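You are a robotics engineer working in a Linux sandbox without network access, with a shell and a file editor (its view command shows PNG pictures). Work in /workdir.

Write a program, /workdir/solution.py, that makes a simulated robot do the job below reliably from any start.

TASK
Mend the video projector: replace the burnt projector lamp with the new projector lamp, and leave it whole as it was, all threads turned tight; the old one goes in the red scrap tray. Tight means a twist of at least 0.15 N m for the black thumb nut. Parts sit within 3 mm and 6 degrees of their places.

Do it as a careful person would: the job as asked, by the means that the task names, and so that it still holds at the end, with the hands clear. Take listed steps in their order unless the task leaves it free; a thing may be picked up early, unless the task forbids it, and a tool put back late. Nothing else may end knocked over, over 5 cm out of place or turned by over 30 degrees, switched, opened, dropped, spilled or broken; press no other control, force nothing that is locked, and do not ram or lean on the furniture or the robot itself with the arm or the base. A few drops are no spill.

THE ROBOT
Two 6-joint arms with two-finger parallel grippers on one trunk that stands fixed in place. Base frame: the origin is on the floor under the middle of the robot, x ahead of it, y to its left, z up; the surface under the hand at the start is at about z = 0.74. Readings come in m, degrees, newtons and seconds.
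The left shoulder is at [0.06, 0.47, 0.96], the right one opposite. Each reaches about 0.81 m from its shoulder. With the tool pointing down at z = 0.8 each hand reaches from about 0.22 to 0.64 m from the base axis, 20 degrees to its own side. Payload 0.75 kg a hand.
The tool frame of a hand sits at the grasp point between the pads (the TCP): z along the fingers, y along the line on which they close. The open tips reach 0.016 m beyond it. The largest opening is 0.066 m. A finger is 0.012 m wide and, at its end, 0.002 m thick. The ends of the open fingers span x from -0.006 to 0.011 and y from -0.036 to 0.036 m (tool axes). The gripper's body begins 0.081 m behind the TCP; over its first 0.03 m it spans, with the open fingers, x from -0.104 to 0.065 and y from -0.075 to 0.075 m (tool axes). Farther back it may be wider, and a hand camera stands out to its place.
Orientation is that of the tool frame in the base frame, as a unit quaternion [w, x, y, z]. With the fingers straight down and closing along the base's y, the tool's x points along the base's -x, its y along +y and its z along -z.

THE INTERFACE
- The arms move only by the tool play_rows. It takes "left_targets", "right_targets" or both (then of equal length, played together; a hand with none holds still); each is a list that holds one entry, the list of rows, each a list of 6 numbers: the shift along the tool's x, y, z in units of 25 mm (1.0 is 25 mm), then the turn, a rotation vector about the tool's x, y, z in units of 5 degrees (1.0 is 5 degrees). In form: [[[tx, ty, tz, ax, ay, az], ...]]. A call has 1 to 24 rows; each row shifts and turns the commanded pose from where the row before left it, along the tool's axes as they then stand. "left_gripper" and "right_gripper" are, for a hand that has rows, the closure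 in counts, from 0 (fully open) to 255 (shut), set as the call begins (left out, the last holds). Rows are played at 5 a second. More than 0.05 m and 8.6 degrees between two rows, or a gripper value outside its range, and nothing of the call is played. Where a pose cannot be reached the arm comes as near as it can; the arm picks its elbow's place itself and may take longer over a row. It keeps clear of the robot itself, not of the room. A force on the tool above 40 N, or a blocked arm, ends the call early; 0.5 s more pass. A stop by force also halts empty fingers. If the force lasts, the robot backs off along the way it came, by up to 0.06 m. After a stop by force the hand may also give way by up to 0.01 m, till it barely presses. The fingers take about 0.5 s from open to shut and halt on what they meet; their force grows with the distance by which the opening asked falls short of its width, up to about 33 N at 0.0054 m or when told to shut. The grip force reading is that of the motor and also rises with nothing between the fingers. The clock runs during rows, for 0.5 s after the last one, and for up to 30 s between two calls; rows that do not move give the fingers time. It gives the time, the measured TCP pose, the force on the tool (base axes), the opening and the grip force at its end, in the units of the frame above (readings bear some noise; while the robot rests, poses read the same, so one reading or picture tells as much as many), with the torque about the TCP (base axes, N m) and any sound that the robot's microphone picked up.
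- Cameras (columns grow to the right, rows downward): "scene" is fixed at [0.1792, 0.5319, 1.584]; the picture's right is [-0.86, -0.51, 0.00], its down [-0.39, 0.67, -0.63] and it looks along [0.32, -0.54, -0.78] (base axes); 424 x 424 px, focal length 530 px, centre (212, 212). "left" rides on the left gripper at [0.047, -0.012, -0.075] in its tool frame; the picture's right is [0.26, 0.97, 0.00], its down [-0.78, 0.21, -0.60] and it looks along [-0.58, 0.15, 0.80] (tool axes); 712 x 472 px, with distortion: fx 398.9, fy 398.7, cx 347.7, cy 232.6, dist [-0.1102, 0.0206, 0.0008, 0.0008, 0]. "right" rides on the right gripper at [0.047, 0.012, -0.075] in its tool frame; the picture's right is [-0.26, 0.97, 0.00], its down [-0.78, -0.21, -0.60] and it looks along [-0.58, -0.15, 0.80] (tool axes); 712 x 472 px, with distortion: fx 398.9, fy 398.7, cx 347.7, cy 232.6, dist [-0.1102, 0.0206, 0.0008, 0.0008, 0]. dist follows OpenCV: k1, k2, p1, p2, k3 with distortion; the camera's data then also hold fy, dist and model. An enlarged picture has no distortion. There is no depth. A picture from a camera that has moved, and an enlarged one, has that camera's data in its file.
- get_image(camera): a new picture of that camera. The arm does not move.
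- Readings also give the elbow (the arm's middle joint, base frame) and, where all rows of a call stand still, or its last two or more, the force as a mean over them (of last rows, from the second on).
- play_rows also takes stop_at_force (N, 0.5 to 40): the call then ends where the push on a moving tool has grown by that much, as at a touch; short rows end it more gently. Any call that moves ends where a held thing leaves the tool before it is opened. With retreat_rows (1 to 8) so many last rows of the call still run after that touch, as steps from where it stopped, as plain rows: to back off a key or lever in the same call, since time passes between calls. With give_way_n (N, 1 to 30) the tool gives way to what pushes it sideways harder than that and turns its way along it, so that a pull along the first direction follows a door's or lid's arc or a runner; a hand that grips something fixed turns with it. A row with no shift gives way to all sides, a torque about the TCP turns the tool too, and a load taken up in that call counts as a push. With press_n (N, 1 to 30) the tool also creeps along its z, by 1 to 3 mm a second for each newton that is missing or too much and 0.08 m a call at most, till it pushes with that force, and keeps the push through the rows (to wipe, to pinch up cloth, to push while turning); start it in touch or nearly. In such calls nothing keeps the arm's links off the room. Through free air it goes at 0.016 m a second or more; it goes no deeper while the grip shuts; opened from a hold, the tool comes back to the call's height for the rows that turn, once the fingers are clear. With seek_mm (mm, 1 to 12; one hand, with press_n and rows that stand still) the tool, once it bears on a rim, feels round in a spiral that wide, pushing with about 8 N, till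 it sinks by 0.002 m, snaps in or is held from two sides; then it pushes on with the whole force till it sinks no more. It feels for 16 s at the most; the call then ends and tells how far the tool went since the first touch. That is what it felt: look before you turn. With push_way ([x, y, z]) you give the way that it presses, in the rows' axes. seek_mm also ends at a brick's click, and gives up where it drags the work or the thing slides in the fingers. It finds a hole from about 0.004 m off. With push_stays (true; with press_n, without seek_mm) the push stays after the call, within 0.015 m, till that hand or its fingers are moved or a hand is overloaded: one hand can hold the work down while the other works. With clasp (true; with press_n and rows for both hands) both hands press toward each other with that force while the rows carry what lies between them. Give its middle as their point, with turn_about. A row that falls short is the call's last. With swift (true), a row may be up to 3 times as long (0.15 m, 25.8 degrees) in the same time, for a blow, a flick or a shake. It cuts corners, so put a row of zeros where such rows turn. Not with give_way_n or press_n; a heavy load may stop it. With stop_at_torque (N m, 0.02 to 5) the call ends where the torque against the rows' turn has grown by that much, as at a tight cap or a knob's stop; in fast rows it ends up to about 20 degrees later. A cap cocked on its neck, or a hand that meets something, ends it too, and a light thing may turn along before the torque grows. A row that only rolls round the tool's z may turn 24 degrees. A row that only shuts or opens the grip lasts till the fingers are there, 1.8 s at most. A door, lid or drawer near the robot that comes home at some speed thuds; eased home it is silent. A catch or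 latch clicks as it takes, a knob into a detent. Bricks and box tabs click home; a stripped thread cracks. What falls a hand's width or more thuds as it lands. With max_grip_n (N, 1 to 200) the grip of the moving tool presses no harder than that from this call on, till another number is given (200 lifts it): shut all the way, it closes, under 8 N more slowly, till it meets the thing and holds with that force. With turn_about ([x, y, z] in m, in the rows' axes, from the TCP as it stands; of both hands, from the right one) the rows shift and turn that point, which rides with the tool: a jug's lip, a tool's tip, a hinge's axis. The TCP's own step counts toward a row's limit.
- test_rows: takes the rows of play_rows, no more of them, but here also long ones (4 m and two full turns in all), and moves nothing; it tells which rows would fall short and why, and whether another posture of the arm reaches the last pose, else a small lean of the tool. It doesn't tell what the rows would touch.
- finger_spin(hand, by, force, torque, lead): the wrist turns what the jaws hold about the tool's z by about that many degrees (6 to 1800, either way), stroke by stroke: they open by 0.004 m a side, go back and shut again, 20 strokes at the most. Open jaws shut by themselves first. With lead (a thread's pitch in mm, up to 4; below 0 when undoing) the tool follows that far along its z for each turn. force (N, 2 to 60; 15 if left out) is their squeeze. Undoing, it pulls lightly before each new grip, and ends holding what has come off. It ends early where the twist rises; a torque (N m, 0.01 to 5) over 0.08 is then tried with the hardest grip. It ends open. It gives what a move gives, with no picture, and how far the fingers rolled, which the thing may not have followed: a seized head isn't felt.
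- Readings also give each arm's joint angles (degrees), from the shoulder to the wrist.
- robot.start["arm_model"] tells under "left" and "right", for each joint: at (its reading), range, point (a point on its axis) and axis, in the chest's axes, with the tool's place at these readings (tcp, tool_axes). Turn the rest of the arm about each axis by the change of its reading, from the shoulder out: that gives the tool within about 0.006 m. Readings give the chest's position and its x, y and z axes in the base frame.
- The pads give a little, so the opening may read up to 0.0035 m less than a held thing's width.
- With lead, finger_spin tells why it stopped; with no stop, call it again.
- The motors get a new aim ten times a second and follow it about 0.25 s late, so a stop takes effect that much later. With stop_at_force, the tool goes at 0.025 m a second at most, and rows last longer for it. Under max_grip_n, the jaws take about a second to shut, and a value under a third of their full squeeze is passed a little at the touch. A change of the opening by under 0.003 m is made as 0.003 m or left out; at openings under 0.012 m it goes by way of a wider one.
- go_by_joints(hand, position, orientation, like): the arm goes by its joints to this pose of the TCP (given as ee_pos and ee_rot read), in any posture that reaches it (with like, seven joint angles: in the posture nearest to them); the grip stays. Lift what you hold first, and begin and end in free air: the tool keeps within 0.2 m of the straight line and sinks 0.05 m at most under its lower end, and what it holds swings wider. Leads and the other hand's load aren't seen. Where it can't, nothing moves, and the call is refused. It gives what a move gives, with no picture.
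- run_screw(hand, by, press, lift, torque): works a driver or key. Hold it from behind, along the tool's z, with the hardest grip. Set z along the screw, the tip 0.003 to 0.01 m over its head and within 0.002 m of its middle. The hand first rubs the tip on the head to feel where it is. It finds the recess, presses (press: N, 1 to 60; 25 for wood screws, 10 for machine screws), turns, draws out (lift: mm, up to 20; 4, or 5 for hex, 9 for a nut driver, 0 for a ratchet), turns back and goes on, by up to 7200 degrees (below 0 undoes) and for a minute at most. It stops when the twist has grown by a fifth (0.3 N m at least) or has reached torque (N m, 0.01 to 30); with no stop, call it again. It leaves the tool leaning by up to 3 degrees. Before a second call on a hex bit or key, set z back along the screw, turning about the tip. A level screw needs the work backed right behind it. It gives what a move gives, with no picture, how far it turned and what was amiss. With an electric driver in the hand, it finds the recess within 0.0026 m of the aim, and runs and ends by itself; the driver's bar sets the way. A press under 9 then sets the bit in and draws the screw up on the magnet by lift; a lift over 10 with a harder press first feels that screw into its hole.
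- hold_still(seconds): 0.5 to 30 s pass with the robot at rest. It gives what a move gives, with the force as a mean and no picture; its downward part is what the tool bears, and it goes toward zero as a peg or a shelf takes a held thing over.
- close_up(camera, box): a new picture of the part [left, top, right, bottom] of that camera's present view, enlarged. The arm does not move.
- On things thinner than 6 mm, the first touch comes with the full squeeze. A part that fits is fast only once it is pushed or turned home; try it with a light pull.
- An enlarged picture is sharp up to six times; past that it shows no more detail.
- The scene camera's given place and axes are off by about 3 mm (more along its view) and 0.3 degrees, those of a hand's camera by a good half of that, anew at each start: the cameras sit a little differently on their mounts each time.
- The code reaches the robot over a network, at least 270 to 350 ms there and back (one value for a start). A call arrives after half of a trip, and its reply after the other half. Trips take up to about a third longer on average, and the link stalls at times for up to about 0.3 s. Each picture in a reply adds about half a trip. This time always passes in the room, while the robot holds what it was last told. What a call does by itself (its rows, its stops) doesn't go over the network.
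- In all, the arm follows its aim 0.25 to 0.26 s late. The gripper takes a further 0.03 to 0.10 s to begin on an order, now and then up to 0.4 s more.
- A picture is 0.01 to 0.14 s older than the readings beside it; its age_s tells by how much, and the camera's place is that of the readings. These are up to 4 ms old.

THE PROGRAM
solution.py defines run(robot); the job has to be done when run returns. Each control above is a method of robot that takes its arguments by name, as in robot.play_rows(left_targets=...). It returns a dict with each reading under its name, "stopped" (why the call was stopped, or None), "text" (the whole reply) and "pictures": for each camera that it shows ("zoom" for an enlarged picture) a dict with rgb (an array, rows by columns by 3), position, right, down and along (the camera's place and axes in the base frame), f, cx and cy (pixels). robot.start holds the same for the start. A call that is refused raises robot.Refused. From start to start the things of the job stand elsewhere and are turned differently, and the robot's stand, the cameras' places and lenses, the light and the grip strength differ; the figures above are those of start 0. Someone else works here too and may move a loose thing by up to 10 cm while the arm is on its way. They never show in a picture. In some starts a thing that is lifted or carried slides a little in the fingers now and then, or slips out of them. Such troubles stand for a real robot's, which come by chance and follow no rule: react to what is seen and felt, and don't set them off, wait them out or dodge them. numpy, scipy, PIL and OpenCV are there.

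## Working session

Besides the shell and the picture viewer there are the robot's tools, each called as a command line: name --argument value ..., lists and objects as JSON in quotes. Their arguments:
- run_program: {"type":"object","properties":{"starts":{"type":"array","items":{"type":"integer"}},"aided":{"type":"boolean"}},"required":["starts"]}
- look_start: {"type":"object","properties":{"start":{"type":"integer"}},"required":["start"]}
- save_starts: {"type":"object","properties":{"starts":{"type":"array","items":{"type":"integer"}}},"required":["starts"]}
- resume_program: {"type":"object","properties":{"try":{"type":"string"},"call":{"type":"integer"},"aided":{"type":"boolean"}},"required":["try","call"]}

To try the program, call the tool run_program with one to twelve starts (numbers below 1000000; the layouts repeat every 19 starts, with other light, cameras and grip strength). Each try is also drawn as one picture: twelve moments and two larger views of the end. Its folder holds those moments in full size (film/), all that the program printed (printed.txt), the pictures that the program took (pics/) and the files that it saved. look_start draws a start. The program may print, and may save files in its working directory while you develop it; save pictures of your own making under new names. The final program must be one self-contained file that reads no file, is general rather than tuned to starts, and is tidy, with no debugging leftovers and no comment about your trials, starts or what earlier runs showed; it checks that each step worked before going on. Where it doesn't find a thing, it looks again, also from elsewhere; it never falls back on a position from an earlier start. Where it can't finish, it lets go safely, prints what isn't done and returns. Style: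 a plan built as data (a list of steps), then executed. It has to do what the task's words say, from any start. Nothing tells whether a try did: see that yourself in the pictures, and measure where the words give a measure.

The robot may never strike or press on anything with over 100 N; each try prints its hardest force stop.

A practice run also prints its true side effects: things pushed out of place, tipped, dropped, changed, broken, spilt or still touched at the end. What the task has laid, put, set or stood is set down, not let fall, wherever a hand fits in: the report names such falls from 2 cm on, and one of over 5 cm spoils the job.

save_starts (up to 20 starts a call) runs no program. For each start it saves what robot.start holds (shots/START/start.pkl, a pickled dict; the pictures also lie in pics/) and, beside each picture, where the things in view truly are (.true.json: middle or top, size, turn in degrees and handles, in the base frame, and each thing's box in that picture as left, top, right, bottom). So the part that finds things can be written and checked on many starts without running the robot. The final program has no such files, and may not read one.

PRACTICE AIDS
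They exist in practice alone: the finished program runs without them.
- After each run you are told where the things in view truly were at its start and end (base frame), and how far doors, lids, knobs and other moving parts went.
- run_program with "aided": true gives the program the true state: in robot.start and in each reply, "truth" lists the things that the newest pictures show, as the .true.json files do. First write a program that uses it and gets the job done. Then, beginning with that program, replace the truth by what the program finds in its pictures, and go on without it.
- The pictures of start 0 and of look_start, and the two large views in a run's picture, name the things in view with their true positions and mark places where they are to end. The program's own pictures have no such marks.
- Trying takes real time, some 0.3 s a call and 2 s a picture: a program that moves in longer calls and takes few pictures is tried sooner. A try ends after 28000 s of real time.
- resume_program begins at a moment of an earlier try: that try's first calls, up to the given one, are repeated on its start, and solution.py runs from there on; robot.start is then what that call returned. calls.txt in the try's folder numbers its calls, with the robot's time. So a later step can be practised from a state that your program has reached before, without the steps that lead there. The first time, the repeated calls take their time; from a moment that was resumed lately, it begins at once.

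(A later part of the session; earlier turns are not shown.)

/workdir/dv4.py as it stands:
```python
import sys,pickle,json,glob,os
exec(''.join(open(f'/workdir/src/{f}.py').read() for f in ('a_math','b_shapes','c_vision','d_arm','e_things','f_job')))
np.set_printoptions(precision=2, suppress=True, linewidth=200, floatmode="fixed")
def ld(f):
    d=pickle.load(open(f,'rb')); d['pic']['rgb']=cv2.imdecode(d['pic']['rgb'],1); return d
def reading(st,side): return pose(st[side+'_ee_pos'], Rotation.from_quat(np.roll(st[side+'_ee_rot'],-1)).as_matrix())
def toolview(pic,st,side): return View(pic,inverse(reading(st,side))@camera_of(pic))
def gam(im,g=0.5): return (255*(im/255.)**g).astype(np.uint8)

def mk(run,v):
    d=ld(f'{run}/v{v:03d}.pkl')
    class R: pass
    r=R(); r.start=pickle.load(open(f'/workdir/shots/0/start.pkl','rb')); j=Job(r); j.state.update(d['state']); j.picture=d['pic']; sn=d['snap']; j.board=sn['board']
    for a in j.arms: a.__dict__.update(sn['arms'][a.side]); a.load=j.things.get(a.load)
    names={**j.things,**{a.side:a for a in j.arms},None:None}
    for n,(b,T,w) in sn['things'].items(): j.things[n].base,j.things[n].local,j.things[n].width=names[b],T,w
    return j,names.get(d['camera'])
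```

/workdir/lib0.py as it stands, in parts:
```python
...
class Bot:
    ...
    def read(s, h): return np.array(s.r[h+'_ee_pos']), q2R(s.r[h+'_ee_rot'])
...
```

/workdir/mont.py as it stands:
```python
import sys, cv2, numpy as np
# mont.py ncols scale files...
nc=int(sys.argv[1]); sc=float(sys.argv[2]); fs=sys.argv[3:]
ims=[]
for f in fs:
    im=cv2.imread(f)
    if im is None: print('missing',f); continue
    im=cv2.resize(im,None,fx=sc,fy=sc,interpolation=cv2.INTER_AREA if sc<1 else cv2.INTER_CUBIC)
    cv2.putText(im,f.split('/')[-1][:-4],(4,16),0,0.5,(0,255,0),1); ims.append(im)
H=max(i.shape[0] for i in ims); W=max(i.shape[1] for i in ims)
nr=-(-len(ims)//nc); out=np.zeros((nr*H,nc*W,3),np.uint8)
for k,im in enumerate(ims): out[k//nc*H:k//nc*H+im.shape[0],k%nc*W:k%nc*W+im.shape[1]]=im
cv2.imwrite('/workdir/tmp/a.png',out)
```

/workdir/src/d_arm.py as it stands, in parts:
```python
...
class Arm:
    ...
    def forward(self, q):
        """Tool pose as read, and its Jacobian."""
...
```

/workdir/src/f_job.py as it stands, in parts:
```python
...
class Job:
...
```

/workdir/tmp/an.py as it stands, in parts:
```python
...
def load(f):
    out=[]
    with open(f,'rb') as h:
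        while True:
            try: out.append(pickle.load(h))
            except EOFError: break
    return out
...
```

```bash
cd /workdir; sed -n '/===== 5/,$p' runs/019_start9/log.txt | grep -v "settle True" | sed 's/err \[[^]]*\]\[[^]]*\]//' | cut -c1-150
```

```text
 368.2 ===== 5 lay_aside ['cover']
 368.2   grip cover ('left', 12, 0)
 374.5 v030 sight l cover 0.81/246 0.83/252 OK  moved [-0.2  1.6] -1.0
 386.7   sink 4 [-1.3  1.4 -1.7][-0.1  0.2  0.3] F [-7.5, 8.0, 0.0]
 390.9 v031 load cover 0.69/132 OK change [-1.7  0.1 -1.7][-0.2 -0.1 -0.8]
 390.9   spot cover [-150.0  285.0]
 398.6 v032 load cover 0.75/144 OK change [0.1 0.0 0.0][-0.0  0.1  0.1]
 410.4   sink 4 [ 0.8 -1.6  0.0][-0.1 -0.1 -0.2] F [-5.4, 1.7, 16.0]
 415.5 ===== 6 lay_aside ['bar']
 415.5   grip bar ('left', 9, 0)
 422.6 v033 sight l projector 0.65/138 0.69/147 OK  moved [ 1.3 -0.4] 0.3
 439.5   sink 7 [ 0.5 -0.6  0.4][-0.2 -0.9 -0.1] F [5.6, -7.0, 3.5]
 444.1 v034 load bar 0.59/67 OK change [-0.6  0.7  1.8][-1.1  1.4 -1.1]
 444.1   spot bar [-180.0   30.0]
 450.4 v035 load bar 0.68/77 OK change [ 0.6 -0.8 -1.8][ 0.9 -3.1  0.4]
 461.2   sink 5 [ 0.5 -0.8  2.6][ 0.0  0.3 -0.0] F [-0.7, 0.2, 9.3]
 466.2 ===== 7 scrap ['old lamp']
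 466.2   grip old lamp ('right', 0, 90)
 466.2   grip old lamp ('right', 12, 90)
 480.3 v036 sight r projector 0.65/233 0.67/240 OK  moved [-1.7 -1.1] 0.7
 495.2   sink 5 [-1.7 -0.5  0.9][0.3 0.4 0.5] F [-6.9, -7.6, 0.0]
 500.4 v037 load old lamp 0.57/48 OK change [-1.2  0.8  0.2][-0.2 -0.2  0.2]
 506.1 v038 sight r tray 0.74/14 0.65/13 FAIL  moved [0.0 0.0] 0.0
 509.9 v039 sight r tray 0.62/18 0.79/26 FAIL  moved [0.0 0.0] 0.0
 512.6 v040 sight r tray 0.00/0 0.00/0 FAIL  moved [0.0 0.0] 0.0
 515.5 v041 sight r tray 0.81/30 0.76/28 OK  moved [-0.2  1.3] 1.2
 521.0 v042 load old lamp 0.63/55 OK change [ 0.2 -1.5  1.9][ 0.7  0.1 -0.4]
 538.5   sink 8 [ 1.1  0.8 -0.5][ 0.2  0.3 -0.6] F [-1.2, 0.0, 7.8]
 543.4 ===== 8 fit ['new lamp']
 543.4   grip new lamp ('left', 3, -90)
 543.4   grip new lamp ('left', 3, -90)
 554.1 v043 sight l new lamp 0.72/146 0.74/150 OK  moved [-2.7 -2.7] -5.0
 556.0 v044 sight l new lamp 0.76/150 0.73/144 OK  moved [-0.0  0.6] 0.0
 564.8   sink 3 [-1.2 -1.0  1.1][-0.3  0.0  0.2] F [0.6, -0.8, 2.5]
 568.6 v045 load new lamp 0.63/91 OK change [-1.3  1.5 -0.1][-1.1 -0.0 -0.3]
 576.7 v046 sight l projector 0.66/86 0.67/88 OK  moved [-0.4  2.1] -1.2
 578.7 v047 sight l projector 0.54/62 0.63/73 OK  moved [ 1.8 -1.8] -0.5
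 578.7 v047 load new lamp 0.57/83 OK change [-0.0 -0.3  0.1][0.2 0.0 0.1]
 584.4 v048 load new lamp 0.52/71 OK change [ 0.3 -1.5 -1.0][ 1.4  0.2 -0.3]
 584.4 v048 sight l projector 0.45/61 0.50/68 OK  moved [0.5 1.1] 1.0
 593.3   settle False 6 [0.1 0.3 3.7][-0.1 -0.1  0.0]
 609.5   sink 10 [-0.3 -1.1  0.3][-0.1  0.2  0.2] F [1.1, -2.6, 7.9]
 614.7 ===== 9 fit ['bar']
 614.7   grip bar ('left', 9, 0)
 614.7   grip bar ('left', 9, 0)
 623.5 v049 sight l bar 0.67/105 0.63/99 OK  moved [-1.6  0.6] -0.1
 634.9   sink 4 [-1.0  0.4 -1.0][0.7 0.6 0.1] F [-1.1, 2.6, 1.6]
 640.0 v050 load bar 0.68/72 OK change [-3.0 -0.1  0.1][ 0.3 -3.4 -0.4]
 647.2 v051 sight l projector 0.69/162 0.69/164 OK  moved [ 0.4 -0.7] -0.7
 647.2 v051 load bar 0.64/65 OK change [-0.7  1.0  2.4][-1.2  3.4 -0.4]
 651.0 v052 load bar 0.60/63 OK change [ 0.8 -1.0 -2.1][ 1.0 -1.1  0.4]
 651.0 v052 sight l projector 0.72/153 0.73/154 OK  moved [-0.6  0.3] 0.7
 668.2   sink 8 [ 1.4 -0.7  0.5][-0.0  0.3  0.5] F [0.7, -2.3, 8.0]
 673.5 ===== 10 fit ['cover']
 673.5   grip cover ('left', 12, 0)
 673.5   grip cover ('left', 12, 0)
 678.6 v053 sight l cover 0.84/252 0.85/254 OK  moved [-0.1  1.5] -1.1
 680.6 v054 sight l cover 0.82/238 0.80/234 OK  moved [-1.1  0.9] -0.0
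 690.5   sink 3 [-0.8 -0.7 -0.1][0.3 0.6 1.0] F [-1.4, 0.8, 1.9]
 694.3 v055 load cover 0.75/144 OK change [-3.4  0.1 -0.2][-0.2 -1.3  0.0]
 702.6 v056 sight l projector 0.97/31 1.00/33 OK  moved [-4.5  1.4] -1.2
 702.6 v056 load cover 0.73/139 OK change [ 0.0 -0.0  0.0][ 0.0  0.0 -0.0]
 708.1 v057 load cover 0.79/151 OK change [-0.0 -0.1 -0.0][ 0.1 -0.1 -0.1]
 708.1 v057 sight l projector 0.73/58 0.80/63 OK  moved [ 2.2 -0.3] 0.9
 717.0   settle False 6 [ 1.2 -1.0  0.9][ 0.1 -0.0 -0.2]
 730.4   sink 10 [2.0 0.4 0.7][ 0.2 -0.1  0.0] F [3.5, -4.2, 9.2]
 735.5 ===== 11 fit ['right nut']
 735.5   grip right nut ('right', 3, 0)
 735.5   grip right nut ('right', 3, 0)
 744.9 v058 sight r right nut 0.68/53 0.72/56 OK  moved [4.4 2.3] 0.0
 746.8 v059 sight r right nut 0.77/60 0.74/58 OK  moved [1.7 0.7] -0.1
 757.1   sink 4 [ 0.0 -0.8 -0.8][-1.1  0.5 -0.1] F [-1.9, -2.5, 1.4]
 762.5 v060 load right nut 0.57/26 OK change [ 3.1  0.2 -1.0][ 0.1 -1.7 -0.0]
 762.5   grip right nut ('right', 6, 0)
 762.5   spot right nut [-180.0 -165.0]
 764.4 v061 load right nut 0.59/27 OK change [-0.4 -0.0  0.4][ 0.2 -1.3  0.0]
 775.1   sink 6 [ 0.3  1.5 -1.1][ 0.1 -0.8  0.2] F [-2.5, -4.9, 11.4]
 780.0   grip right nut ('right', 6, 0)
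 781.2 v062 sight r right nut 0.77/60 0.73/57 OK  moved [2.5 4.0] 0.0
 791.4   sink 4 [-0.4  0.1  0.0][ 0.0 -0.1 -0.2] F [-1.7, -1.9, 0.9]
 795.5 v063 load right nut 0.63/32 OK change [3.8 0.2 6.6][-0.3 -2.3  0.0]
 803.2 v064 sight r cover 0.58/79 0.53/72 OK  moved [ 3.5 -0.3] 0.7
 805.1 v065 sight r cover 0.58/81 0.65/91 OK  moved [ 0.6 -0.4] -0.1
 805.1 v065 load right nut 0.70/37 OK change [-0.7 -0.1  0.7][ 0.2 -3.2 -0.0]
 814.1   settle False 6 [-1.9 -2.0 -8.1][-0.2  0.3  0.0]
 814.1 v066 load right nut 0.68/36 OK change [-0.1 -0.0  0.2][-0.0 -0.6  0.0]
 814.1 v066 sight r cover 0.59/69 0.66/77 OK  moved [-1.0 -0.0] 0.1
 822.8   settle False 6 [0.6 1.6 9.9][ 1.2 -1.2  0.0]
 832.5   sink 7 [ 2.7 -1.0  4.6][ 1.7 -2.2  0.3] F [6.5, 8.5, 8.3]
 834.3 v067 load right nut 0.66/35 OK change [ 0.1  0.0 -0.2][0.0 0.4 0.0]
 834.3 v067 sight r cover 0.63/77 0.64/79 OK  moved [-0.3  0.2] 0.1
 843.2   settle False 6 [-0.9 -2.9 -2.8][-0.0  0.1  0.1]
 852.3   sink 7 [0.3 0.4 3.4][ 1.4 -0.4 -0.1] F [7.0, 7.6, 6.7]
 862.0   settle False 6 [ 0.1 -2.1  9.2][ 0.4 -0.8 -0.3]
 862.0 v068 load right nut 0.60/32 OK change [-0.3  0.1  0.3][-0.4 -0.9  0.0]
 862.0 v068 sight r cover 0.66/88 0.65/87 OK  moved [0.5 0.5] -0.2
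 870.5   settle False 6 [ 0.6  0.4 -1.7][ 1.1 -0.8 -0.0]
 878.7   sink 6 [-1.2 -0.8 -1.7][ 0.5 -0.7 -0.0] F [7.8, 6.2, 7.6]
 883.5 ===== 12 tighten ['right nut']
 883.5   grip right nut ('right', 6, 0)
 884.8 v069 sight r cover 0.71/174 0.71/174 OK  moved [-1.5 -2.1] 0.3
 897.8   sink 4 [ 0.2 -0.1 -0.9][ 0.1 -0.3 -0.2] F [0.7, -1.2, 1.1]
 897.8 v070 sight r cover 0.77/144 0.81/152 OK  moved [-0.5 -0.8] 0.4
 903.6   stroke 326 [-0.8  1.0 -0.2][-0.4  0.2  0.7] w 0.0225 M 0.07
 907.9 v071 sight r cover 0.75/133 0.71/126 OK  moved [ 0.1 -0.1] -0.3
 914.5   stroke 326 [-0.6  0.3 -2.4][-0.6  0.4  0.7] w 0.0225 M 0.09
 918.8 v072 sight r cover 0.73/130 0.75/132 OK  moved [0.2 0.1] -0.1
 925.2   stroke 326 [-1.2 -0.5 -2.7][-0.9  0.6  0.7] w 0.0225 M 0.04
 929.7 v073 sight r cover 0.76/137 0.77/138 OK  moved [-0.5 -0.0] 0.4
 935.9   stroke 326 [-0.4  1.3 -2.1][-0.5  0.3  0.8] w 0.0225 M 0.09
 940.2 v074 sight r cover 0.78/140 0.79/142 OK  moved [ 0.6 -0.3] -0.4
 946.9   stroke 326 [-0.7  1.4  0.8][-0.6  0.2  0.8] w 0.0225 M 0.08
 951.2 v075 sight r cover 0.77/137 0.75/134 OK  moved [-0.6  0.3] 0.2
 957.9   stroke 326 [-1.3 -1.7 -2.0][-1.0  0.8 -0.0] w 0.0225 M 0.09
 962.2 v076 sight r cover 0.81/143 0.81/143 OK  moved [-0.0 -0.1] -0.0
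 976.7   !! play_rows stopped in row 18 (right hand): the torque grew by the amount asked; the commanded pose is now the measured one [] 
 976.7   stroke 285 [-0.4  0.1 -0.2][-0.7  0.5 -0.0] w 0.0229 M -0.16
 981.8 ===== 13 fit ['left nut']
 981.8   grip left nut ('left', 0, 0)
 981.8   grip left nut ('left', 0, 0)
 990.9 v077 sight l left nut 0.71/55 0.62/48 OK  moved [ 0.6 -1.7] 0.1
 992.7 v078 sight l left nut 0.73/57 0.68/53 OK  moved [ 1.2 -1.6] 0.2
 994.5 v079 sight l left nut 0.81/63 0.71/55 OK  moved [-0.0 -1.6] -0.3
1003.3   sink 3 [ 0.2  0.3 -0.3][0.1 0.3 0.3] F [-2.0, 2.6, 1.1]
1007.4 v080 load left nut 0.71/34 OK change [ 4.1 -0.0  0.9][ 0.2 -1.0 -0.0]
1015.1 v081 sight l cover 0.61/79 0.65/84 OK  moved [0.4 0.6] -1.2
1017.1 v082 sight l cover 0.63/78 0.59/73 OK  moved [ 1.2 -2.2] 0.4
1017.1 v082 load left nut 0.71/34 OK change [-1.1 -0.0  1.1][-0.1 -4.2 -0.0]
1020.6 v083 load left nut 0.62/30 OK change [ 0.0  0.2 -0.1][-0.1  0.0  0.0]
1020.6 v083 sight l cover 0.54/70 0.62/80 OK  moved [0.5 0.1] -0.3
1037.1   sink 7 [ 1.6 -1.1  4.3][-0.9 -0.8 -0.2] F [8.0, -8.3, 7.6]
1044.0 v084 load left nut 0.73/35 OK change [ 0.1 -0.1 -0.0][0.3 0.4 0.0]
1044.0 v084 sight l cover 0.66/85 0.66/85 OK  moved [-0.5 -0.1] 0.3
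1052.8   settle False 6 [-0.7  1.3  4.3][ 0.4 -0.3  0.1]
1063.9   sink 8 [-0.4  0.7  2.9][-0.4 -0.8 -0.2] F [6.7, -6.1, 7.3]
1069.0 ===== 14 tighten ['left nut']
1069.0   grip left nut ('left', 0, 0)
1070.1 v085 sight l cover 0.75/173 0.76/177 OK  moved [0.4 0.6] 0.4
1072.0 v086 sight l cover 0.78/189 0.78/189 OK  moved [-0.7  1.2] 0.1
1086.2   sink 3 [ 0.1  0.9 -1.9][0.3 0.5 0.2] F [2.5, -2.0, 1.0]
1086.2 v087 sight l cover 0.85/112 0.84/110 OK  moved [0.9 0.1] 0.6
1092.1   stroke 325 [-1.3  1.4 -1.3][1.4 0.9 1.5] w 0.0239 M 0.15
1096.4 v088 sight l cover 0.81/103 0.85/109 OK  moved [-0.4  0.3] -0.6
1104.9   stroke 326 [-1.5  1.4  0.1][0.1 0.4 0.8] w 0.0233 M 0.08
1109.3 v089 sight l cover 0.84/111 0.83/109 OK  moved [0.2 0.0] 0.5
1115.2   stroke 326 [-0.3  0.7  3.5][-0.2  0.2  0.7] w 0.0223 M 0.1
1119.7 v090 sight l cover 0.81/108 0.83/111 OK  moved [-0.2  0.1] -0.0
1128.2   settle False 6 [ 0.7 -1.0  1.2][-0.6 -0.3  0.0]
1133.4   stroke 326 [ 1.2 -0.5  1.8][-0.7 -0.3  0.5] w 0.0225 M 0.07
1137.9 v091 sight l cover 0.85/115 0.85/116 OK  moved [0.1 0.0] 0.1
1147.4   stroke 326 [ 2.2 -0.7  2.9][-0.5 -0.8  1.7] w 0.0225 M 0.11
1151.7 v092 sight l cover 0.83/117 0.85/120 OK  moved [-0.4  0.1] -0.2
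1160.2   settle False 6 [-1.0  1.6 -1.6][ 0.6  0.4 -0.4]
1165.4   stroke 326 [-1.2  1.2 -1.7][ 0.7  0.3 -0.1] w 0.0235 M 0.15
1169.7 v093 sight l cover 0.76/99 0.85/110 OK  moved [0.1 0.4] 0.0
1186.7   stroke 326 [ 6.4 -3.8 -0.6][-0.9 -1.3  0.7] w 0.0212 M 0.35
1191.1 v094 sight l cover 0.84/108 0.86/111 OK  moved [ 0.3 -0.4] -0.1
1196.0   !! play_rows stopped in row 9 (left hand): the torque grew by the amount asked; the commanded pose is now the measured one [] 
1196.0   stroke 13 [ 0.1 -2.4 -1.7][ 0.1 -0.2  0.0] w 0.0225 M -0.26
1201.0 ===== 15 withdraw []
1206.2 DONE
```

```bash
cd /workdir && awk '$1>803 && $1<863' runs/019_start9/trace.txt | cut -c1-170
```

```text
 803.2 r move<go_over<travel      n 9 z 910.7 off [ 0.5  0.3 -4.2][-0.4  0.2 -0.1] aim-q -0.21 -0.08  0.37 -0.03 -0.14 -0.40 F [-8 -8 -1] w22.3
 805.1 r move<go_over<travel      n 1 z 904.7 off [  1.4   0.6 -10.5][-0.8  0.8 -0.5] aim-q  0.30 -2.64  3.33 -0.19 -1.59 -0.09 F [ 9 10  0] w22.3
 807.5 r move<settle<insert       n 3 z 899.0 off [-1.0  1.6 -0.8][-0.2  0.3 -0.4] aim-q  0.06  0.25  0.72  0.08 -0.27 -0.22 F [ 0 -1  2] w22.3
 808.8 r settle<insert<fit        n 2 z 895.9 off [ 0.7  0.8 -3.9][-0.6  0.4  0.3] aim-q -0.34 -0.15  0.72 -0.14 -0.64 -0.50 F [-8 -9 -1] w22.3
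 810.1 r settle<insert<fit        n 2 z 897.5 off [ 1.7  1.5 -2.3][-0.4  0.2 -0.4] aim-q -0.34 -0.34  0.72 -0.04 -0.49 -0.32 F [-4 -4  0] w22.3
 811.4 r settle<insert<fit        n 2 z 896.2 off [ 1.2  1.6 -3.6][-0.5  0.4  0.0] aim-q -0.35 -0.69  0.72  0.24 -0.14 -0.88 F [4 5 0] w22.3
 812.8 r settle<insert<fit        n 2 z 895.4 off [ 0.8  1.2 -4.4][-0.5  0.5  0.2] aim-q -0.35 -1.09  0.72  0.21 -0.14 -0.75 F [2 3 0] w22.3
 814.1 r settle<insert<fit        n 2 z 892.6 off [ 0.6  0.9 -7.2][-0.6  0.6  0.0] aim-q -0.34 -1.73  0.72  0.12 -0.02 -0.20 F [ 8 10 -1] w22.3
 816.2 r move<settle<insert       n 2 z 891.5 off [ 0.9 -0.2 -5.5][-0.2  0.5 -0.1] aim-q -0.17 -1.54  0.72 -0.09  0.02 -0.14 F [ 6  7 -1] w22.3
 817.6 r settle<insert<fit        n 2 z 896.5 off [ 0.7 -1.8 -0.5][-0.7  0.4 -0.2] aim-q  0.30 -1.52  0.72 -0.16 -0.59 -0.19 F [-2 -3 -3] w22.3
 818.9 r settle<insert<fit        n 2 z 898.2 off [0.2 1.6 1.2][ 0.0 -0.1  0.1] aim-q  0.15 -1.41  0.72  0.22 -0.67 -0.23 F [-2 -4 -4] w22.3
 820.2 r settle<insert<fit        n 2 z 900.3 off [2.3 3.2 3.3][ 0.5 -0.9  0.0] aim-q  0.11 -1.21  0.72  0.04 -0.44 -0.20 F [-2 -4 -2] w22.3
 821.5 r settle<insert<fit        n 2 z 900.4 off [-0.9  2.2  3.4][0.3 0.1 0.1] aim-q -0.38 -0.95  0.72  0.01 -0.36 -0.85 F [ 0  0 -1] w22.3
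 822.8 r settle<insert<fit        n 2 z 907.9 off [ 2.5  3.9 10.9][ 0.9 -0.9  0.0] aim-q -0.37 -0.25  0.72 -0.34 -0.64 -0.75 F [-7 -9  0] w22.3
 824.7 r sink<insert<fit          n 5 z 890.4 off [ 4.9  2.8 -6.9][-0.0 -0.8  0.1] aim-q -0.30 -2.98  3.51  0.06 -1.56 -0.50 F [ 9 12  0] w22.3
 826.0 r sink<insert<fit          n 2 z 889.7 off [4.9 2.6 1.8][ 0.2 -1.0  0.3] aim-q -0.28 -2.29  2.49  0.06 -0.98 -0.38 F [10 12  1] w22.3
 827.3 r sink<insert<fit          n 2 z 889.7 off [5.2 2.8 2.5][ 0.3 -1.1  0.3] aim-q -0.26 -2.22  2.84  0.01 -1.24 -0.33 F [ 8 11  2] w22.3
 828.6 r sink<insert<fit          n 2 z 889.7 off [5.1 2.5 2.5][ 0.6 -1.3  0.4] aim-q -0.26 -1.33  1.58  0.05 -0.51 -0.28 F [ 9 11  2] w22.3
 829.9 r sink<insert<fit          n 2 z 889.7 off [5.1 2.4 2.5][ 0.7 -1.4  0.4] aim-q -0.24 -1.04  1.49 -0.01 -0.55 -0.25 F [ 9 10  5] w22.3
 831.2 r sink<insert<fit          n 2 z 889.7 off [5.1 2.3 2.5][ 0.9 -1.5  0.3] aim-q -0.23 -0.57  1.05 -0.01 -0.32 -0.26 F [ 8 10  6] w22.3
 832.5 r sink<insert<fit          n 2 z 889.7 off [5.2 2.4 2.5][ 1.1 -1.7  0.3] aim-q -0.23 -0.22  0.86 -0.01 -0.22 -0.26 F [6 8 8] w22.3
 834.3 r move<insert<fit          n 4 z 899.0 off [  4.5   2.1 -10.4][-0.1 -0.7  0.0] aim-q -0.26 -2.10  1.67  0.00 -0.75 -0.28 F [ 8 10 -1] w22.3
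 836.6 r move<settle<insert       n 3 z 893.7 off [ 4.5  1.2 -3.5][ 0.3 -0.8 -0.0] aim-q -0.16 -0.61  1.67 -0.12 -1.39 -0.21 F [-7 -9 -1] w22.3
 837.9 r settle<insert<fit        n 2 z 896.5 off [ 0.3  2.3 -0.7][ 0.1 -0.1 -0.5] aim-q  0.07 -0.62  1.67  0.15 -0.99 -0.29 F [-5 -7 -1] w22.3
 839.3 r settle<insert<fit        n 2 z 896.2 off [ 1.0  3.1 -1.0][ 0.1 -0.2  0.1] aim-q  0.07 -0.66  1.67 -0.40 -1.24 -0.70 F [-8 -9 -1] w22.3
 840.5 r settle<insert<fit        n 2 z 885.5 off [  0.4   2.0 -11.7][-0.8 -0.2  0.5] aim-q -0.10 -1.71  1.67 -0.07 -0.54 -0.42 F [6 7 0] w22.3
 841.9 r settle<insert<fit        n 2 z 892.2 off [ 0.7 -0.2 -5.0][-0.4  0.3 -0.2] aim-q -0.38 -1.97  1.67  0.13 -0.59 -0.07 F [ 9 11  0] w22.3
 843.2 r settle<insert<fit        n 2 z 895.0 off [ 0.8 -0.9 -2.2][-0.3  0.3  0.1] aim-q -0.25 -2.09  1.67  0.05 -0.72 -0.39 F [ 6  7 -1] w22.3
 844.5 r sink<insert<fit          n 2 z 895.2 off [2.8 1.3 2.7][ 0.5 -0.2 -0.8] aim-q -0.22 -2.21  2.79  0.23 -1.34 -0.46 F [7 9 0] w22.3
 845.8 r sink<insert<fit          n 2 z 891.0 off [ 1.3  1.0 -1.5][0.2 0.3 0.1] aim-q -0.22 -2.75  3.59  0.23 -2.01 -0.79 F [ 4  4 -2] w22.3
 847.1 r sink<insert<fit          n 2 z 889.4 off [1.6 2.1 0.9][0.7 0.1 0.1] aim-q -0.22 -2.49  3.24  0.10 -1.66 -0.10 F [ 6  6 -1] w22.3
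 848.4 r sink<insert<fit          n 2 z 888.9 off [1.9 2.3 2.0][ 1.1 -0.1  0.1] aim-q -0.19 -1.85  2.37  0.04 -1.02 -0.10 F [ 9 11  3] w22.3
 849.7 r sink<insert<fit          n 2 z 888.6 off [1.9 2.1 2.2][ 1.1 -0.1  0.1] aim-q -0.18 -1.83  2.76  0.04 -1.42 -0.05 F [8 9 4] w22.3
 851.0 r sink<insert<fit          n 2 z 888.4 off [1.8 1.8 2.3][ 1.1 -0.2  0.1] aim-q -0.18 -1.51  2.57  0.09 -1.45 -0.05 F [8 9 5] w22.3
 852.3 r sink<insert<fit          n 2 z 888.2 off [1.8 1.7 2.3][ 1.1 -0.2 -0.1] aim-q -0.17 -1.55  3.10  0.09 -1.93 -0.15 F [7 8 7] w22.3
 854.0 r move<insert<fit          n 4 z 905.2 off [ 1.8  2.4 -4.4][ 0.9  0.1 -0.2] aim-q -0.20 -3.19  3.11  0.03 -1.53 -0.36 F [ 2  4 -3] w22.3
 855.5 r move<settle<insert       n 3 z 894.6 off [ 2.4  2.8 -5.5][ 1.3 -0.2 -0.1] aim-q -0.15 -1.60  1.36 -0.08 -0.35 -0.27 F [ 8 10  0] w22.3
 856.8 r settle<insert<fit        n 2 z 902.5 off [-1.2  0.5  2.4][ 0.1 -0.2  0.1] aim-q  0.04 -1.06  0.97 -0.11 -0.23 -0.34 F [-2 -4 -2] w22.3
 858.1 r settle<insert<fit        n 2 z 906.7 off [-0.7  1.7  6.6][ 0.1  0.0 -0.1] aim-q -0.47 -0.57  1.12  0.08 -0.69 -0.57 F [ -9 -10  -1] w22.3
 859.4 r settle<insert<fit        n 2 z 892.2 off [ 0.7  2.3 -7.9][0.1 0.0 0.4] aim-q -0.51 -1.46  1.12  0.01 -0.07 -0.89 F [ 6 10  0] w22.3
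 860.7 r settle<insert<fit        n 2 z 895.2 off [ 0.4 -1.8 -4.9][-0.7  0.6 -0.1] aim-q -0.35 -1.80  1.12 -0.29 -0.25 -0.35 F [ 6  7 -2] w22.3
 862.0 r settle<insert<fit        n 2 z 910.0 off [2.1 0.2 9.9][ 0.1 -0.6 -0.3] aim-q  0.04 -0.77  1.12  0.10 -0.76 -0.49 F [-7 -9 -1] w22.3
```

```bash
cd /workdir && sed -n '/===== 1/,$p' runs/019_start5/log.txt | sed 's/err \[[^]]*\]\[[^]]*\]//' | cut -c1-150
```

```text
  16.7 ===== 1 undo ['right nut']
  16.7   grip right nut ('left', 12, 0)
  25.3 v005 sight l cover 0.52/98 0.82/156 OK  moved [0.0 0.0] 0.0
  27.3 v006 sight l cover 0.85/144 0.82/139 OK  moved [ 0.5 -0.1] -0.2
  35.8   sink 2 [-1.5  0.2  0.5][0.4 0.7 0.1] F [1.9, -2.0, 1.2]
  35.8 v007 sight l cover 0.64/72 0.62/69 OK  moved [-0.7 -0.3] -0.6
  42.1   stroke -325 [-0.6  1.0 -3.4][ 0.7  0.8 -0.2] w 0.0224 M -0.07
  46.6 v008 sight l cover 0.11/8 0.38/30 FAIL  moved [0.0 0.0] 0.0
  54.9   settle False 6 [21.5 15.6 12.0][ 0.1 -1.4  2.6]
  65.9 TROUBLE the fingers have lost the right nut
  65.9   grip right nut ('left', 12, 0)
  71.7 v009 sight l cover 0.13/16 0.33/50 FAIL  moved [0.0 0.0] 0.0
  74.5 v010 sight l cover 0.15/49 0.51/189 OK  moved [ 28.3 -20.0] 15.8
  74.5   grip right nut ('right', 18, 0)
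  83.9 v011 sight r cover 0.83/183 0.81/178 OK  moved [0.0 0.0] 0.0
  92.6   sink 2 [-0.5 -1.7 -1.4][-0.4  0.3  0.0] F [0.4, 0.3, 1.5]
  92.6 v012 sight r cover 0.71/113 0.64/101 OK  moved [1.1 0.3] 0.1
  96.0   settle True 2 [1.5 0.5 2.4][ 0.2 -0.3 -0.2]
 101.1   stroke -326 [-0.2  0.3 -0.5][ 0.1  0.4 -0.7] w 0.0228 M -0.06
 105.4 v013 sight r cover 0.75/135 0.77/138 OK  moved [-0.2 -0.2] 0.2
 108.7   settle True 2 [ 1.2 -0.3 -0.4][-0.2  0.1 -0.4]
 114.0   stroke -326 [-0.4  0.5 -2.7][ 0.4  0.5 -1.0] w 0.0228 M -0.08
 118.1 v014 sight r cover 0.34/48 0.51/81 OK  moved [10.8 -4.9] 2.1
 121.6   settle True 2 [-1.4 -0.5  0.6][0.1 0.3 0.1]
 127.5   !! play_rows stopped in row 19 (right hand): the held thing left the tool; the commanded pose is now the measured one [] 
 133.0 TROUBLE the fingers have lost the right nut
 133.0   grip right nut ('right', 21, 0)
 140.1 v015 sight r cover 0.55/108 0.81/154 OK  moved [-2.4 11.5] 0.4
 142.0 v016 sight r cover 0.73/145 0.76/151 OK  moved [ 0.5 -0.7] -0.2
 149.8   settle True 2 [-0.7 -0.7  0.2][0.0 0.4 0.0]
 155.2   sink 3 [ 0.2 -0.4  0.9][ 0.3  0.3 -0.3] F [2.5, 2.5, 1.6]
 155.2 v017 sight r cover 0.70/125 0.66/117 OK  moved [-0.4  0.5] 0.1
 161.0   stroke -326 [-0.5  0.3 -5.0][ 0.4  1.1 -1.4] w 0.0226 M -0.08
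 165.3 v018 sight r cover 0.77/64 0.83/69 OK  moved [-0.1  4.8] 1.0
 173.7   settle False 6 [ 18.4 -15.7  -0.7][ 0.1 -0.4 -1.9]
 184.6 TROUBLE the fingers have lost the right nut
```

```bash
cd /workdir && awk '$1>34 && $1<60' runs/019_start5/trace.txt | cut -c1-170;  awk '$1>108 && $1<122' runs/019_start5/trace.txt | cut -c1-170; awk '$1>154 && $1<174' runs/019_start5/trace.txt | cut -c1-170; python3 mont.py 3 0.7 runs/019_start5/v007.jpg runs/019_start5/v008.jpg runs/019_start5/v013.jpg runs/019_start5/v014.jpg runs/019_start5/v017.jpg runs/019_start5/v018.jpg
```

```text
  34.2 l sink<straddle<reach_nut  n 5 z 880.4 off [ 0.7 -1.2  1.8][ 0.3  0.2 -0.5] aim-q  0.19 -0.45  1.81  0.34 -1.11  0.12 F [ 2 -2  3] w38.0
  35.8 l sink<straddle<reach_nut  n 3 z 872.3 off [-1.5  0.2 -2.9][0.4 0.7 0.1] aim-q  0.17 -0.19  0.81  0.11 -0.47  0.40 F [ 2 -2  1] w38.0
  42.1 l roll<stroke<undo         n19 z 869.3 off [-1.8  0.6 -3.0][ 0.7  0.7 -0.2] aim-q  0.12 -0.38  0.60  0.29 -0.28  0.58 F [-2  2  1] w22.4
  46.6 l roll<stroke<undo         n16 z 864.1 off [-33.9 -14.8  -8.2][ 1.1  3.1 -1.6] aim-q -2.79 -0.47  0.06 -1.12 -1.79 -0.87 F [-14   7   4] w38.2
  48.5 l move<settle<stroke       n 2 z 864.2 off [-32.4 -14.5  -8.4][ 1.3  3.2 -1.7] aim-q -2.66 -0.85  0.76 -1.16 -2.24 -0.59 F [-15   8   2] w38.0
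  49.8 l settle<stroke<undo       n 2 z 865.3 off [-23.5 -17.6  -7.3][-0.1  1.1 -3.0] aim-q -4.95 -1.61  1.19 -2.27 -2.14 -0.29 F [-14   1   0] w37.4
  51.0 l settle<stroke<undo       n 2 z 865.3 off [-22.4 -17.8  -7.3][-0.4  0.8 -2.5] aim-q -6.63 -2.14  1.13 -3.03 -1.76  0.36 F [ -8 -14   0] w36.6
  52.2 l settle<stroke<undo       n 2 z 865.8 off [-21.8 -14.7  -6.8][ 0.4  0.6 -2.2] aim-q -6.67 -2.60  1.07 -3.01 -1.80  0.05 F [-14  -6  -4] w36.4
  53.5 l settle<stroke<undo       n 2 z 884.5 off [42.7 29.7 11.9][ 0.6 -3.5  3.1] aim-q -0.19 -1.55  1.08 -0.04 -0.56  0.14 F [ 4 -4  0] w38.4
  54.9 l settle<stroke<undo       n 2 z 884.6 off [21.2 15.5 12.0][ 0.1 -1.4  2.6] aim-q  1.50 -0.78  1.36  0.94 -0.67  0.14 F [-1  7  0] w38.8
 108.7 r settle<stroke<undo       n 2 z 873.4 off [ 1.2 -0.2 -0.4][-0.2  0.1 -0.4] aim-q  0.29 -0.53  0.82  0.05 -0.66  0.08 F [3 2 0] w37.8
 114.0 r roll<stroke<undo         n19 z 872.0 off [-0.3  0.5 -1.8][ 0.4  0.4 -1.1] aim-q  0.25 -0.24 -0.05 -0.33  0.09 -0.55 F [6 6 3] w22.8
 118.1 r roll<stroke<undo         n16 z 870.2 off [ 6.9 -9.9 -3.6][-0.7  0.6 -0.8] aim-q  1.34 -0.39  0.08 -0.21 -0.80  0.89 F [-6 -6 -1] w37.8
 120.3 r move<settle<stroke       n 3 z 875.5 off [-1.9 -1.9  0.8][ 0.0  0.5 -0.0] aim-q -0.08  0.53 -0.97 -0.51  0.23 -0.16 F [-10  -9  -1] w37.8
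 121.6 r settle<stroke<undo       n 2 z 875.3 off [-1.3 -0.6  0.6][0.1 0.3 0.1] aim-q -0.14  0.29 -0.60 -0.50 -0.60 -0.11 F [-11 -10   0] w38.0
 155.2 r sink<straddle<reach_nut  n 3 z 875.7 off [ 0.2 -0.4 -1.6][ 0.3  0.3 -0.3] aim-q -0.24  0.73 -0.05  0.22  0.09  0.14 F [2 2 2] w37.8
 161.0 r roll<stroke<undo         n19 z 870.6 off [-0.7  0.8 -4.8][ 0.7  0.9 -1.4] aim-q -0.27  0.25 -0.01 -0.15  0.35 -1.01 F [-1  0 -1] w22.6
 165.3 r roll<stroke<undo         n16 z 859.9 off [ 15.7 -30.3 -15.5][-2.8  1.8 -1.9] aim-q  2.42  0.18 -1.22  0.95 -1.41  1.15 F [-10 -17   0] w37.2
 167.3 r move<settle<stroke       n 2 z 862.2 off [ 19.0 -33.9 -13.5][-3.0  1.5 -2.6] aim-q  2.70  0.44 -2.03  1.41 -1.53  0.65 F [-17 -25  -1] w37.2
 168.6 r settle<stroke<undo       n 2 z 867.1 off [ 20.4 -22.9  -8.6][-1.0  0.1 -2.4] aim-q  5.04  0.07 -2.38  1.73 -0.93  0.68 F [ -6 -21  -4] w36.4
 169.8 r settle<stroke<undo       n 2 z 867.9 off [ 19.3 -21.7  -7.8][-1.0  0.1 -2.5] aim-q  6.60 -0.25 -2.79  2.22 -0.51  0.47 F [  5 -13  -3] w36.2
 171.1 r settle<stroke<undo       n 2 z 871.4 off [ 18.6 -19.5  -4.3][-0.8 -0.2 -2.1] aim-q  6.39 -0.43 -2.89  2.78 -0.51 -0.09 F [ -6 -23  -8] w36.2
 172.4 r settle<stroke<undo       n 2 z 874.5 off [ 18.6 -17.3  -1.2][-0.6 -0.5 -1.9] aim-q  6.26 -0.69 -2.46  3.31 -0.66 -0.05 F [  1 -18  -6] w36.0
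 173.7 r settle<stroke<undo       n 2 z 875.0 off [ 18.3 -15.7  -0.7][ 0.1 -0.4 -1.9] aim-q  6.29 -0.84 -2.33  3.29 -0.63  0.07 F [ -3 -22  -8] w35.8
```

View /workdir/tmp/a.png

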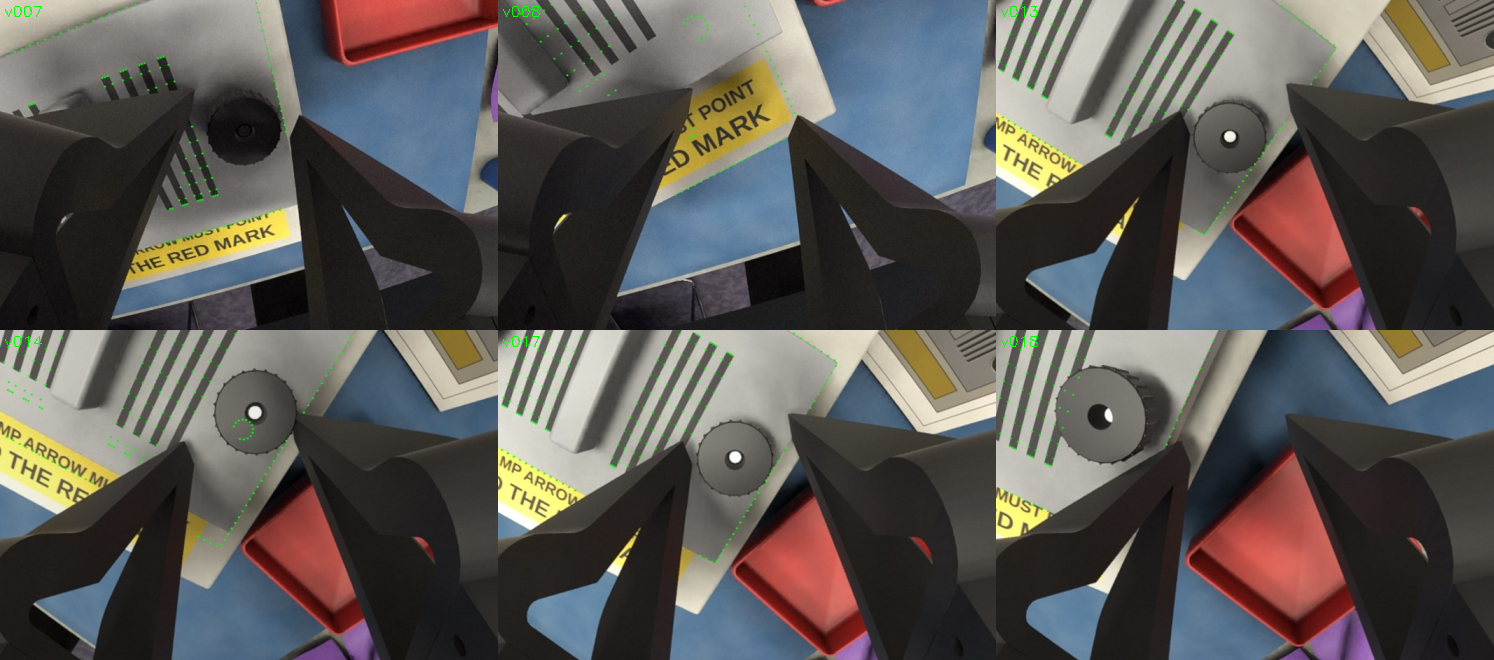

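```bash
cd /workdir && cat > tmp/p6.py <<'E'
exec(open('/workdir/dv4.py').read())
def traces(run):
    f=open(run+'/trace.pkl','rb'); out=[]
    while True:
        try: out.append(pickle.load(f))
        except EOFError: return out
class R: pass
if __name__=='__main__':
 for run in sorted(glob.glob('runs/019_*')):
  s=int(run.split('start')[1]); r=R(); r.start=pickle.load(open(f'/workdir/shots/{s}/start.pkl','rb')); j=Job(r); T=traces(run)
  for a in j.arms:
    t=[x for x in T if x['side']==a.side]
    rows=[(np.degrees(x['aim']-x['at']),a.forward(x['at'])[1].T@np.r_[x['F'],x['M']],np.degrees(x['at']-p['at']),np.degrees(x['at']),x['who'][0]) for p,x in zip(t,t[1:]) if not x['stop'] and np.degrees(x['at'][2])>27]
    if len(rows)<40: continue
    e,tau,dq,q=(np.array([r[i] for r in rows]) for i in range(4)); print(run,a.side,len(rows))
    for i in range(6):
        ok=np.abs(e[:,i])<4; A=np.c_[e[ok,i],np.ones(ok.sum())]; c=np.linalg.lstsq(A,tau[ok,i],rcond=None)[0]; res=tau[ok,i]-A@c
        pos,neg=e[dq[:,i]>.3,i],e[dq[:,i]<-.3,i]; pc=lambda v: np.percentile(v,[15,50,85]) if len(v)>3 else None
        print('  j',i,'k %.2f e0 %.2f res %.2f'%(c[0],-c[1]/c[0],res.std()),'moving+',pc(pos),'moving-',pc(neg))
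E
python3 tmp/p6.py
```

```text
runs/019_start0 right 142
  j 0 k -0.39 e0 -0.16 res 0.27 moving+ [-0.08 -0.02  0.28] moving- [-0.78 -0.41 -0.04]
  j 1 k -1.06 e0 -0.51 res 1.32 moving+ [-0.24  0.42  0.62] moving- [-1.70 -1.10 -0.46]
  j 2 k -1.06 e0 0.28 res 1.26 moving+ [0.26 0.67 1.25] moving- [-0.89 -0.24  0.67]
  j 3 k -0.04 e0 0.30 res 0.13 moving+ [-0.39 -0.13  0.22] moving- [-0.59 -0.27 -0.10]
  j 4 k -0.52 e0 -0.56 res 1.00 moving+ [-0.69 -0.21  0.35] moving- [-0.75 -0.31 -0.03]
  j 5 k -0.07 e0 -0.20 res 0.05 moving+ [-0.17  0.18  0.43] moving- [-0.85 -0.44 -0.15]
runs/019_start0 left 84
  j 0 k -0.26 e0 0.02 res 0.30 moving+ [0.19 0.39 0.52] moving- [-0.37  0.20  0.51]
  j 1 k 0.07 e0 -0.44 res 1.34 moving+ [-1.14  0.01  0.19] moving- [-2.21 -1.29 -0.72]
  j 2 k -0.83 e0 1.03 res 1.97 moving+ [0.56 1.41 1.79] moving- [-0.12  1.22  1.83]
  j 3 k -0.07 e0 -0.57 res 0.12 moving+ [-0.39 -0.21  0.04] moving- [-0.43 -0.26 -0.08]
  j 4 k -0.56 e0 -0.95 res 1.66 moving+ [-1.32 -0.97  0.02] moving- [-1.08 -0.55 -0.06]
  j 5 k -0.07 e0 0.13 res 0.04 moving+ [0.22 0.70 0.87] moving- [-0.54 -0.16  0.32]
runs/019_start18 right 322
  j 0 k -1.19 e0 0.18 res 0.40 moving+ [-0.26  0.32  0.54] moving- [-0.61 -0.06  0.11]
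  j 1 k -1.35 e0 -0.28 res 1.80 moving+ [0.26 0.66 1.04] moving- [-1.34 -0.81 -0.32]
  j 2 k -1.11 e0 -0.36 res 1.51 moving+ [-0.70 -0.03  0.67] moving- [-1.62 -0.85  0.06]
  j 3 k -0.27 e0 0.16 res 0.20 moving+ [-0.24  0.07  0.45] moving- [-0.47 -0.08  0.24]
  j 4 k -0.65 e0 -0.09 res 1.29 moving+ [-0.41  0.05  0.66] moving- [-0.53 -0.14  0.37]
  j 5 k -0.10 e0 -0.15 res 0.10 moving+ [-0.24  0.15  0.57] moving- [-1.04 -0.60 -0.22]
runs/019_start3 right 246
  j 0 k -1.17 e0 -0.08 res 0.37 moving+ [-0.56  0.21  0.36] moving- [-0.70 -0.47 -0.13]
  j 1 k -1.01 e0 -0.68 res 1.01 moving+ [-0.32  0.13  0.57] moving- [-1.80 -1.27 -0.62]
  j 2 k -1.36 e0 0.63 res 1.04 moving+ [0.57 1.14 1.56] moving- [-0.40  0.25  0.89]
  j 3 k -0.72 e0 0.27 res 0.28 moving+ [0.13 0.29 0.98] moving- [-0.01  0.24  0.64]
  j 4 k -0.19 e0 -1.39 res 0.74 moving+ [-0.91 -0.48 -0.11] moving- [-0.95 -0.59 -0.18]
  j 5 k -0.06 e0 -0.71 res 0.05 moving+ [-0.73 -0.21  0.34] moving- [-1.33 -1.02 -0.70]
runs/019_start6 right 243
  j 0 k -0.96 e0 0.01 res 0.35 moving+ [-0.48  0.19  0.29] moving- [-0.38 -0.26 -0.09]
  j 1 k -1.76 e0 -0.84 res 1.87 moving+ [-0.51  0.12  0.62] moving- [-1.96 -1.26 -0.78]
  j 2 k -1.48 e0 0.52 res 1.79 moving+ [0.52 1.11 1.83] moving- [-0.66  0.26  1.33]
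  j 3 k -0.15 e0 0.16 res 0.14 moving+ [-0.16  0.02  0.20] moving- [-0.43 -0.08  0.05]
  j 4 k -0.17 e0 -1.25 res 1.01 moving+ [-1.04 -0.48  0.05] moving- [-1.03 -0.62 -0.17]
  j 5 k -0.09 e0 -0.43 res 0.05 moving+ [-0.31 -0.09  0.39] moving- [-1.07 -0.75 -0.40]
runs/019_start9 right 173
  j 0 k -0.24 e0 0.09 res 0.30 moving+ [-0.21  0.10  0.34] moving- [-0.36 -0.23  0.17]
  j 1 k -0.03 e0 -9.61 res 1.39 moving+ [0.00 0.31 0.53] moving- [-1.48 -1.05 -0.61]
  j 2 k -1.05 e0 0.32 res 1.49 moving+ [0.16 0.79 1.53] moving- [-0.61  0.12  1.11]
  j 3 k -0.03 e0 0.16 res 0.12 moving+ [-0.28  0.03  0.33] moving- [-0.28 -0.06  0.35]
  j 4 k 0.38 e0 0.28 res 1.20 moving+ [-0.85 -0.13  0.45] moving- [-0.73 -0.19  0.18]
  j 5 k -0.03 e0 -0.36 res 0.05 moving+ [-0.44  0.03  0.49] moving- [-1.03 -0.70 -0.20]
runs/019_start9 left 333
  j 0 k -0.24 e0 -0.02 res 0.30 moving+ [-0.12  0.02  0.26] moving- [-0.53 -0.31 -0.02]
  j 1 k -0.34 e0 -1.15 res 1.33 moving+ [-0.47  0.31  0.73] moving- [-1.99 -1.29 -0.32]
  j 2 k -1.00 e0 0.48 res 1.50 moving+ [0.35 0.88 1.67] moving- [-0.54  0.09  1.19]
  j 3 k -0.03 e0 0.89 res 0.13 moving+ [0.02 0.33 0.68] moving- [-0.08  0.20  0.46]
  j 4 k 0.12 e0 0.98 res 1.25 moving+ [-0.84 -0.52  0.04] moving- [-0.97 -0.44 -0.10]
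  j 5 k -0.09 e0 -0.10 res 0.05 moving+ [-0.23  0.21  0.63] moving- [-0.98 -0.44 -0.02]
```

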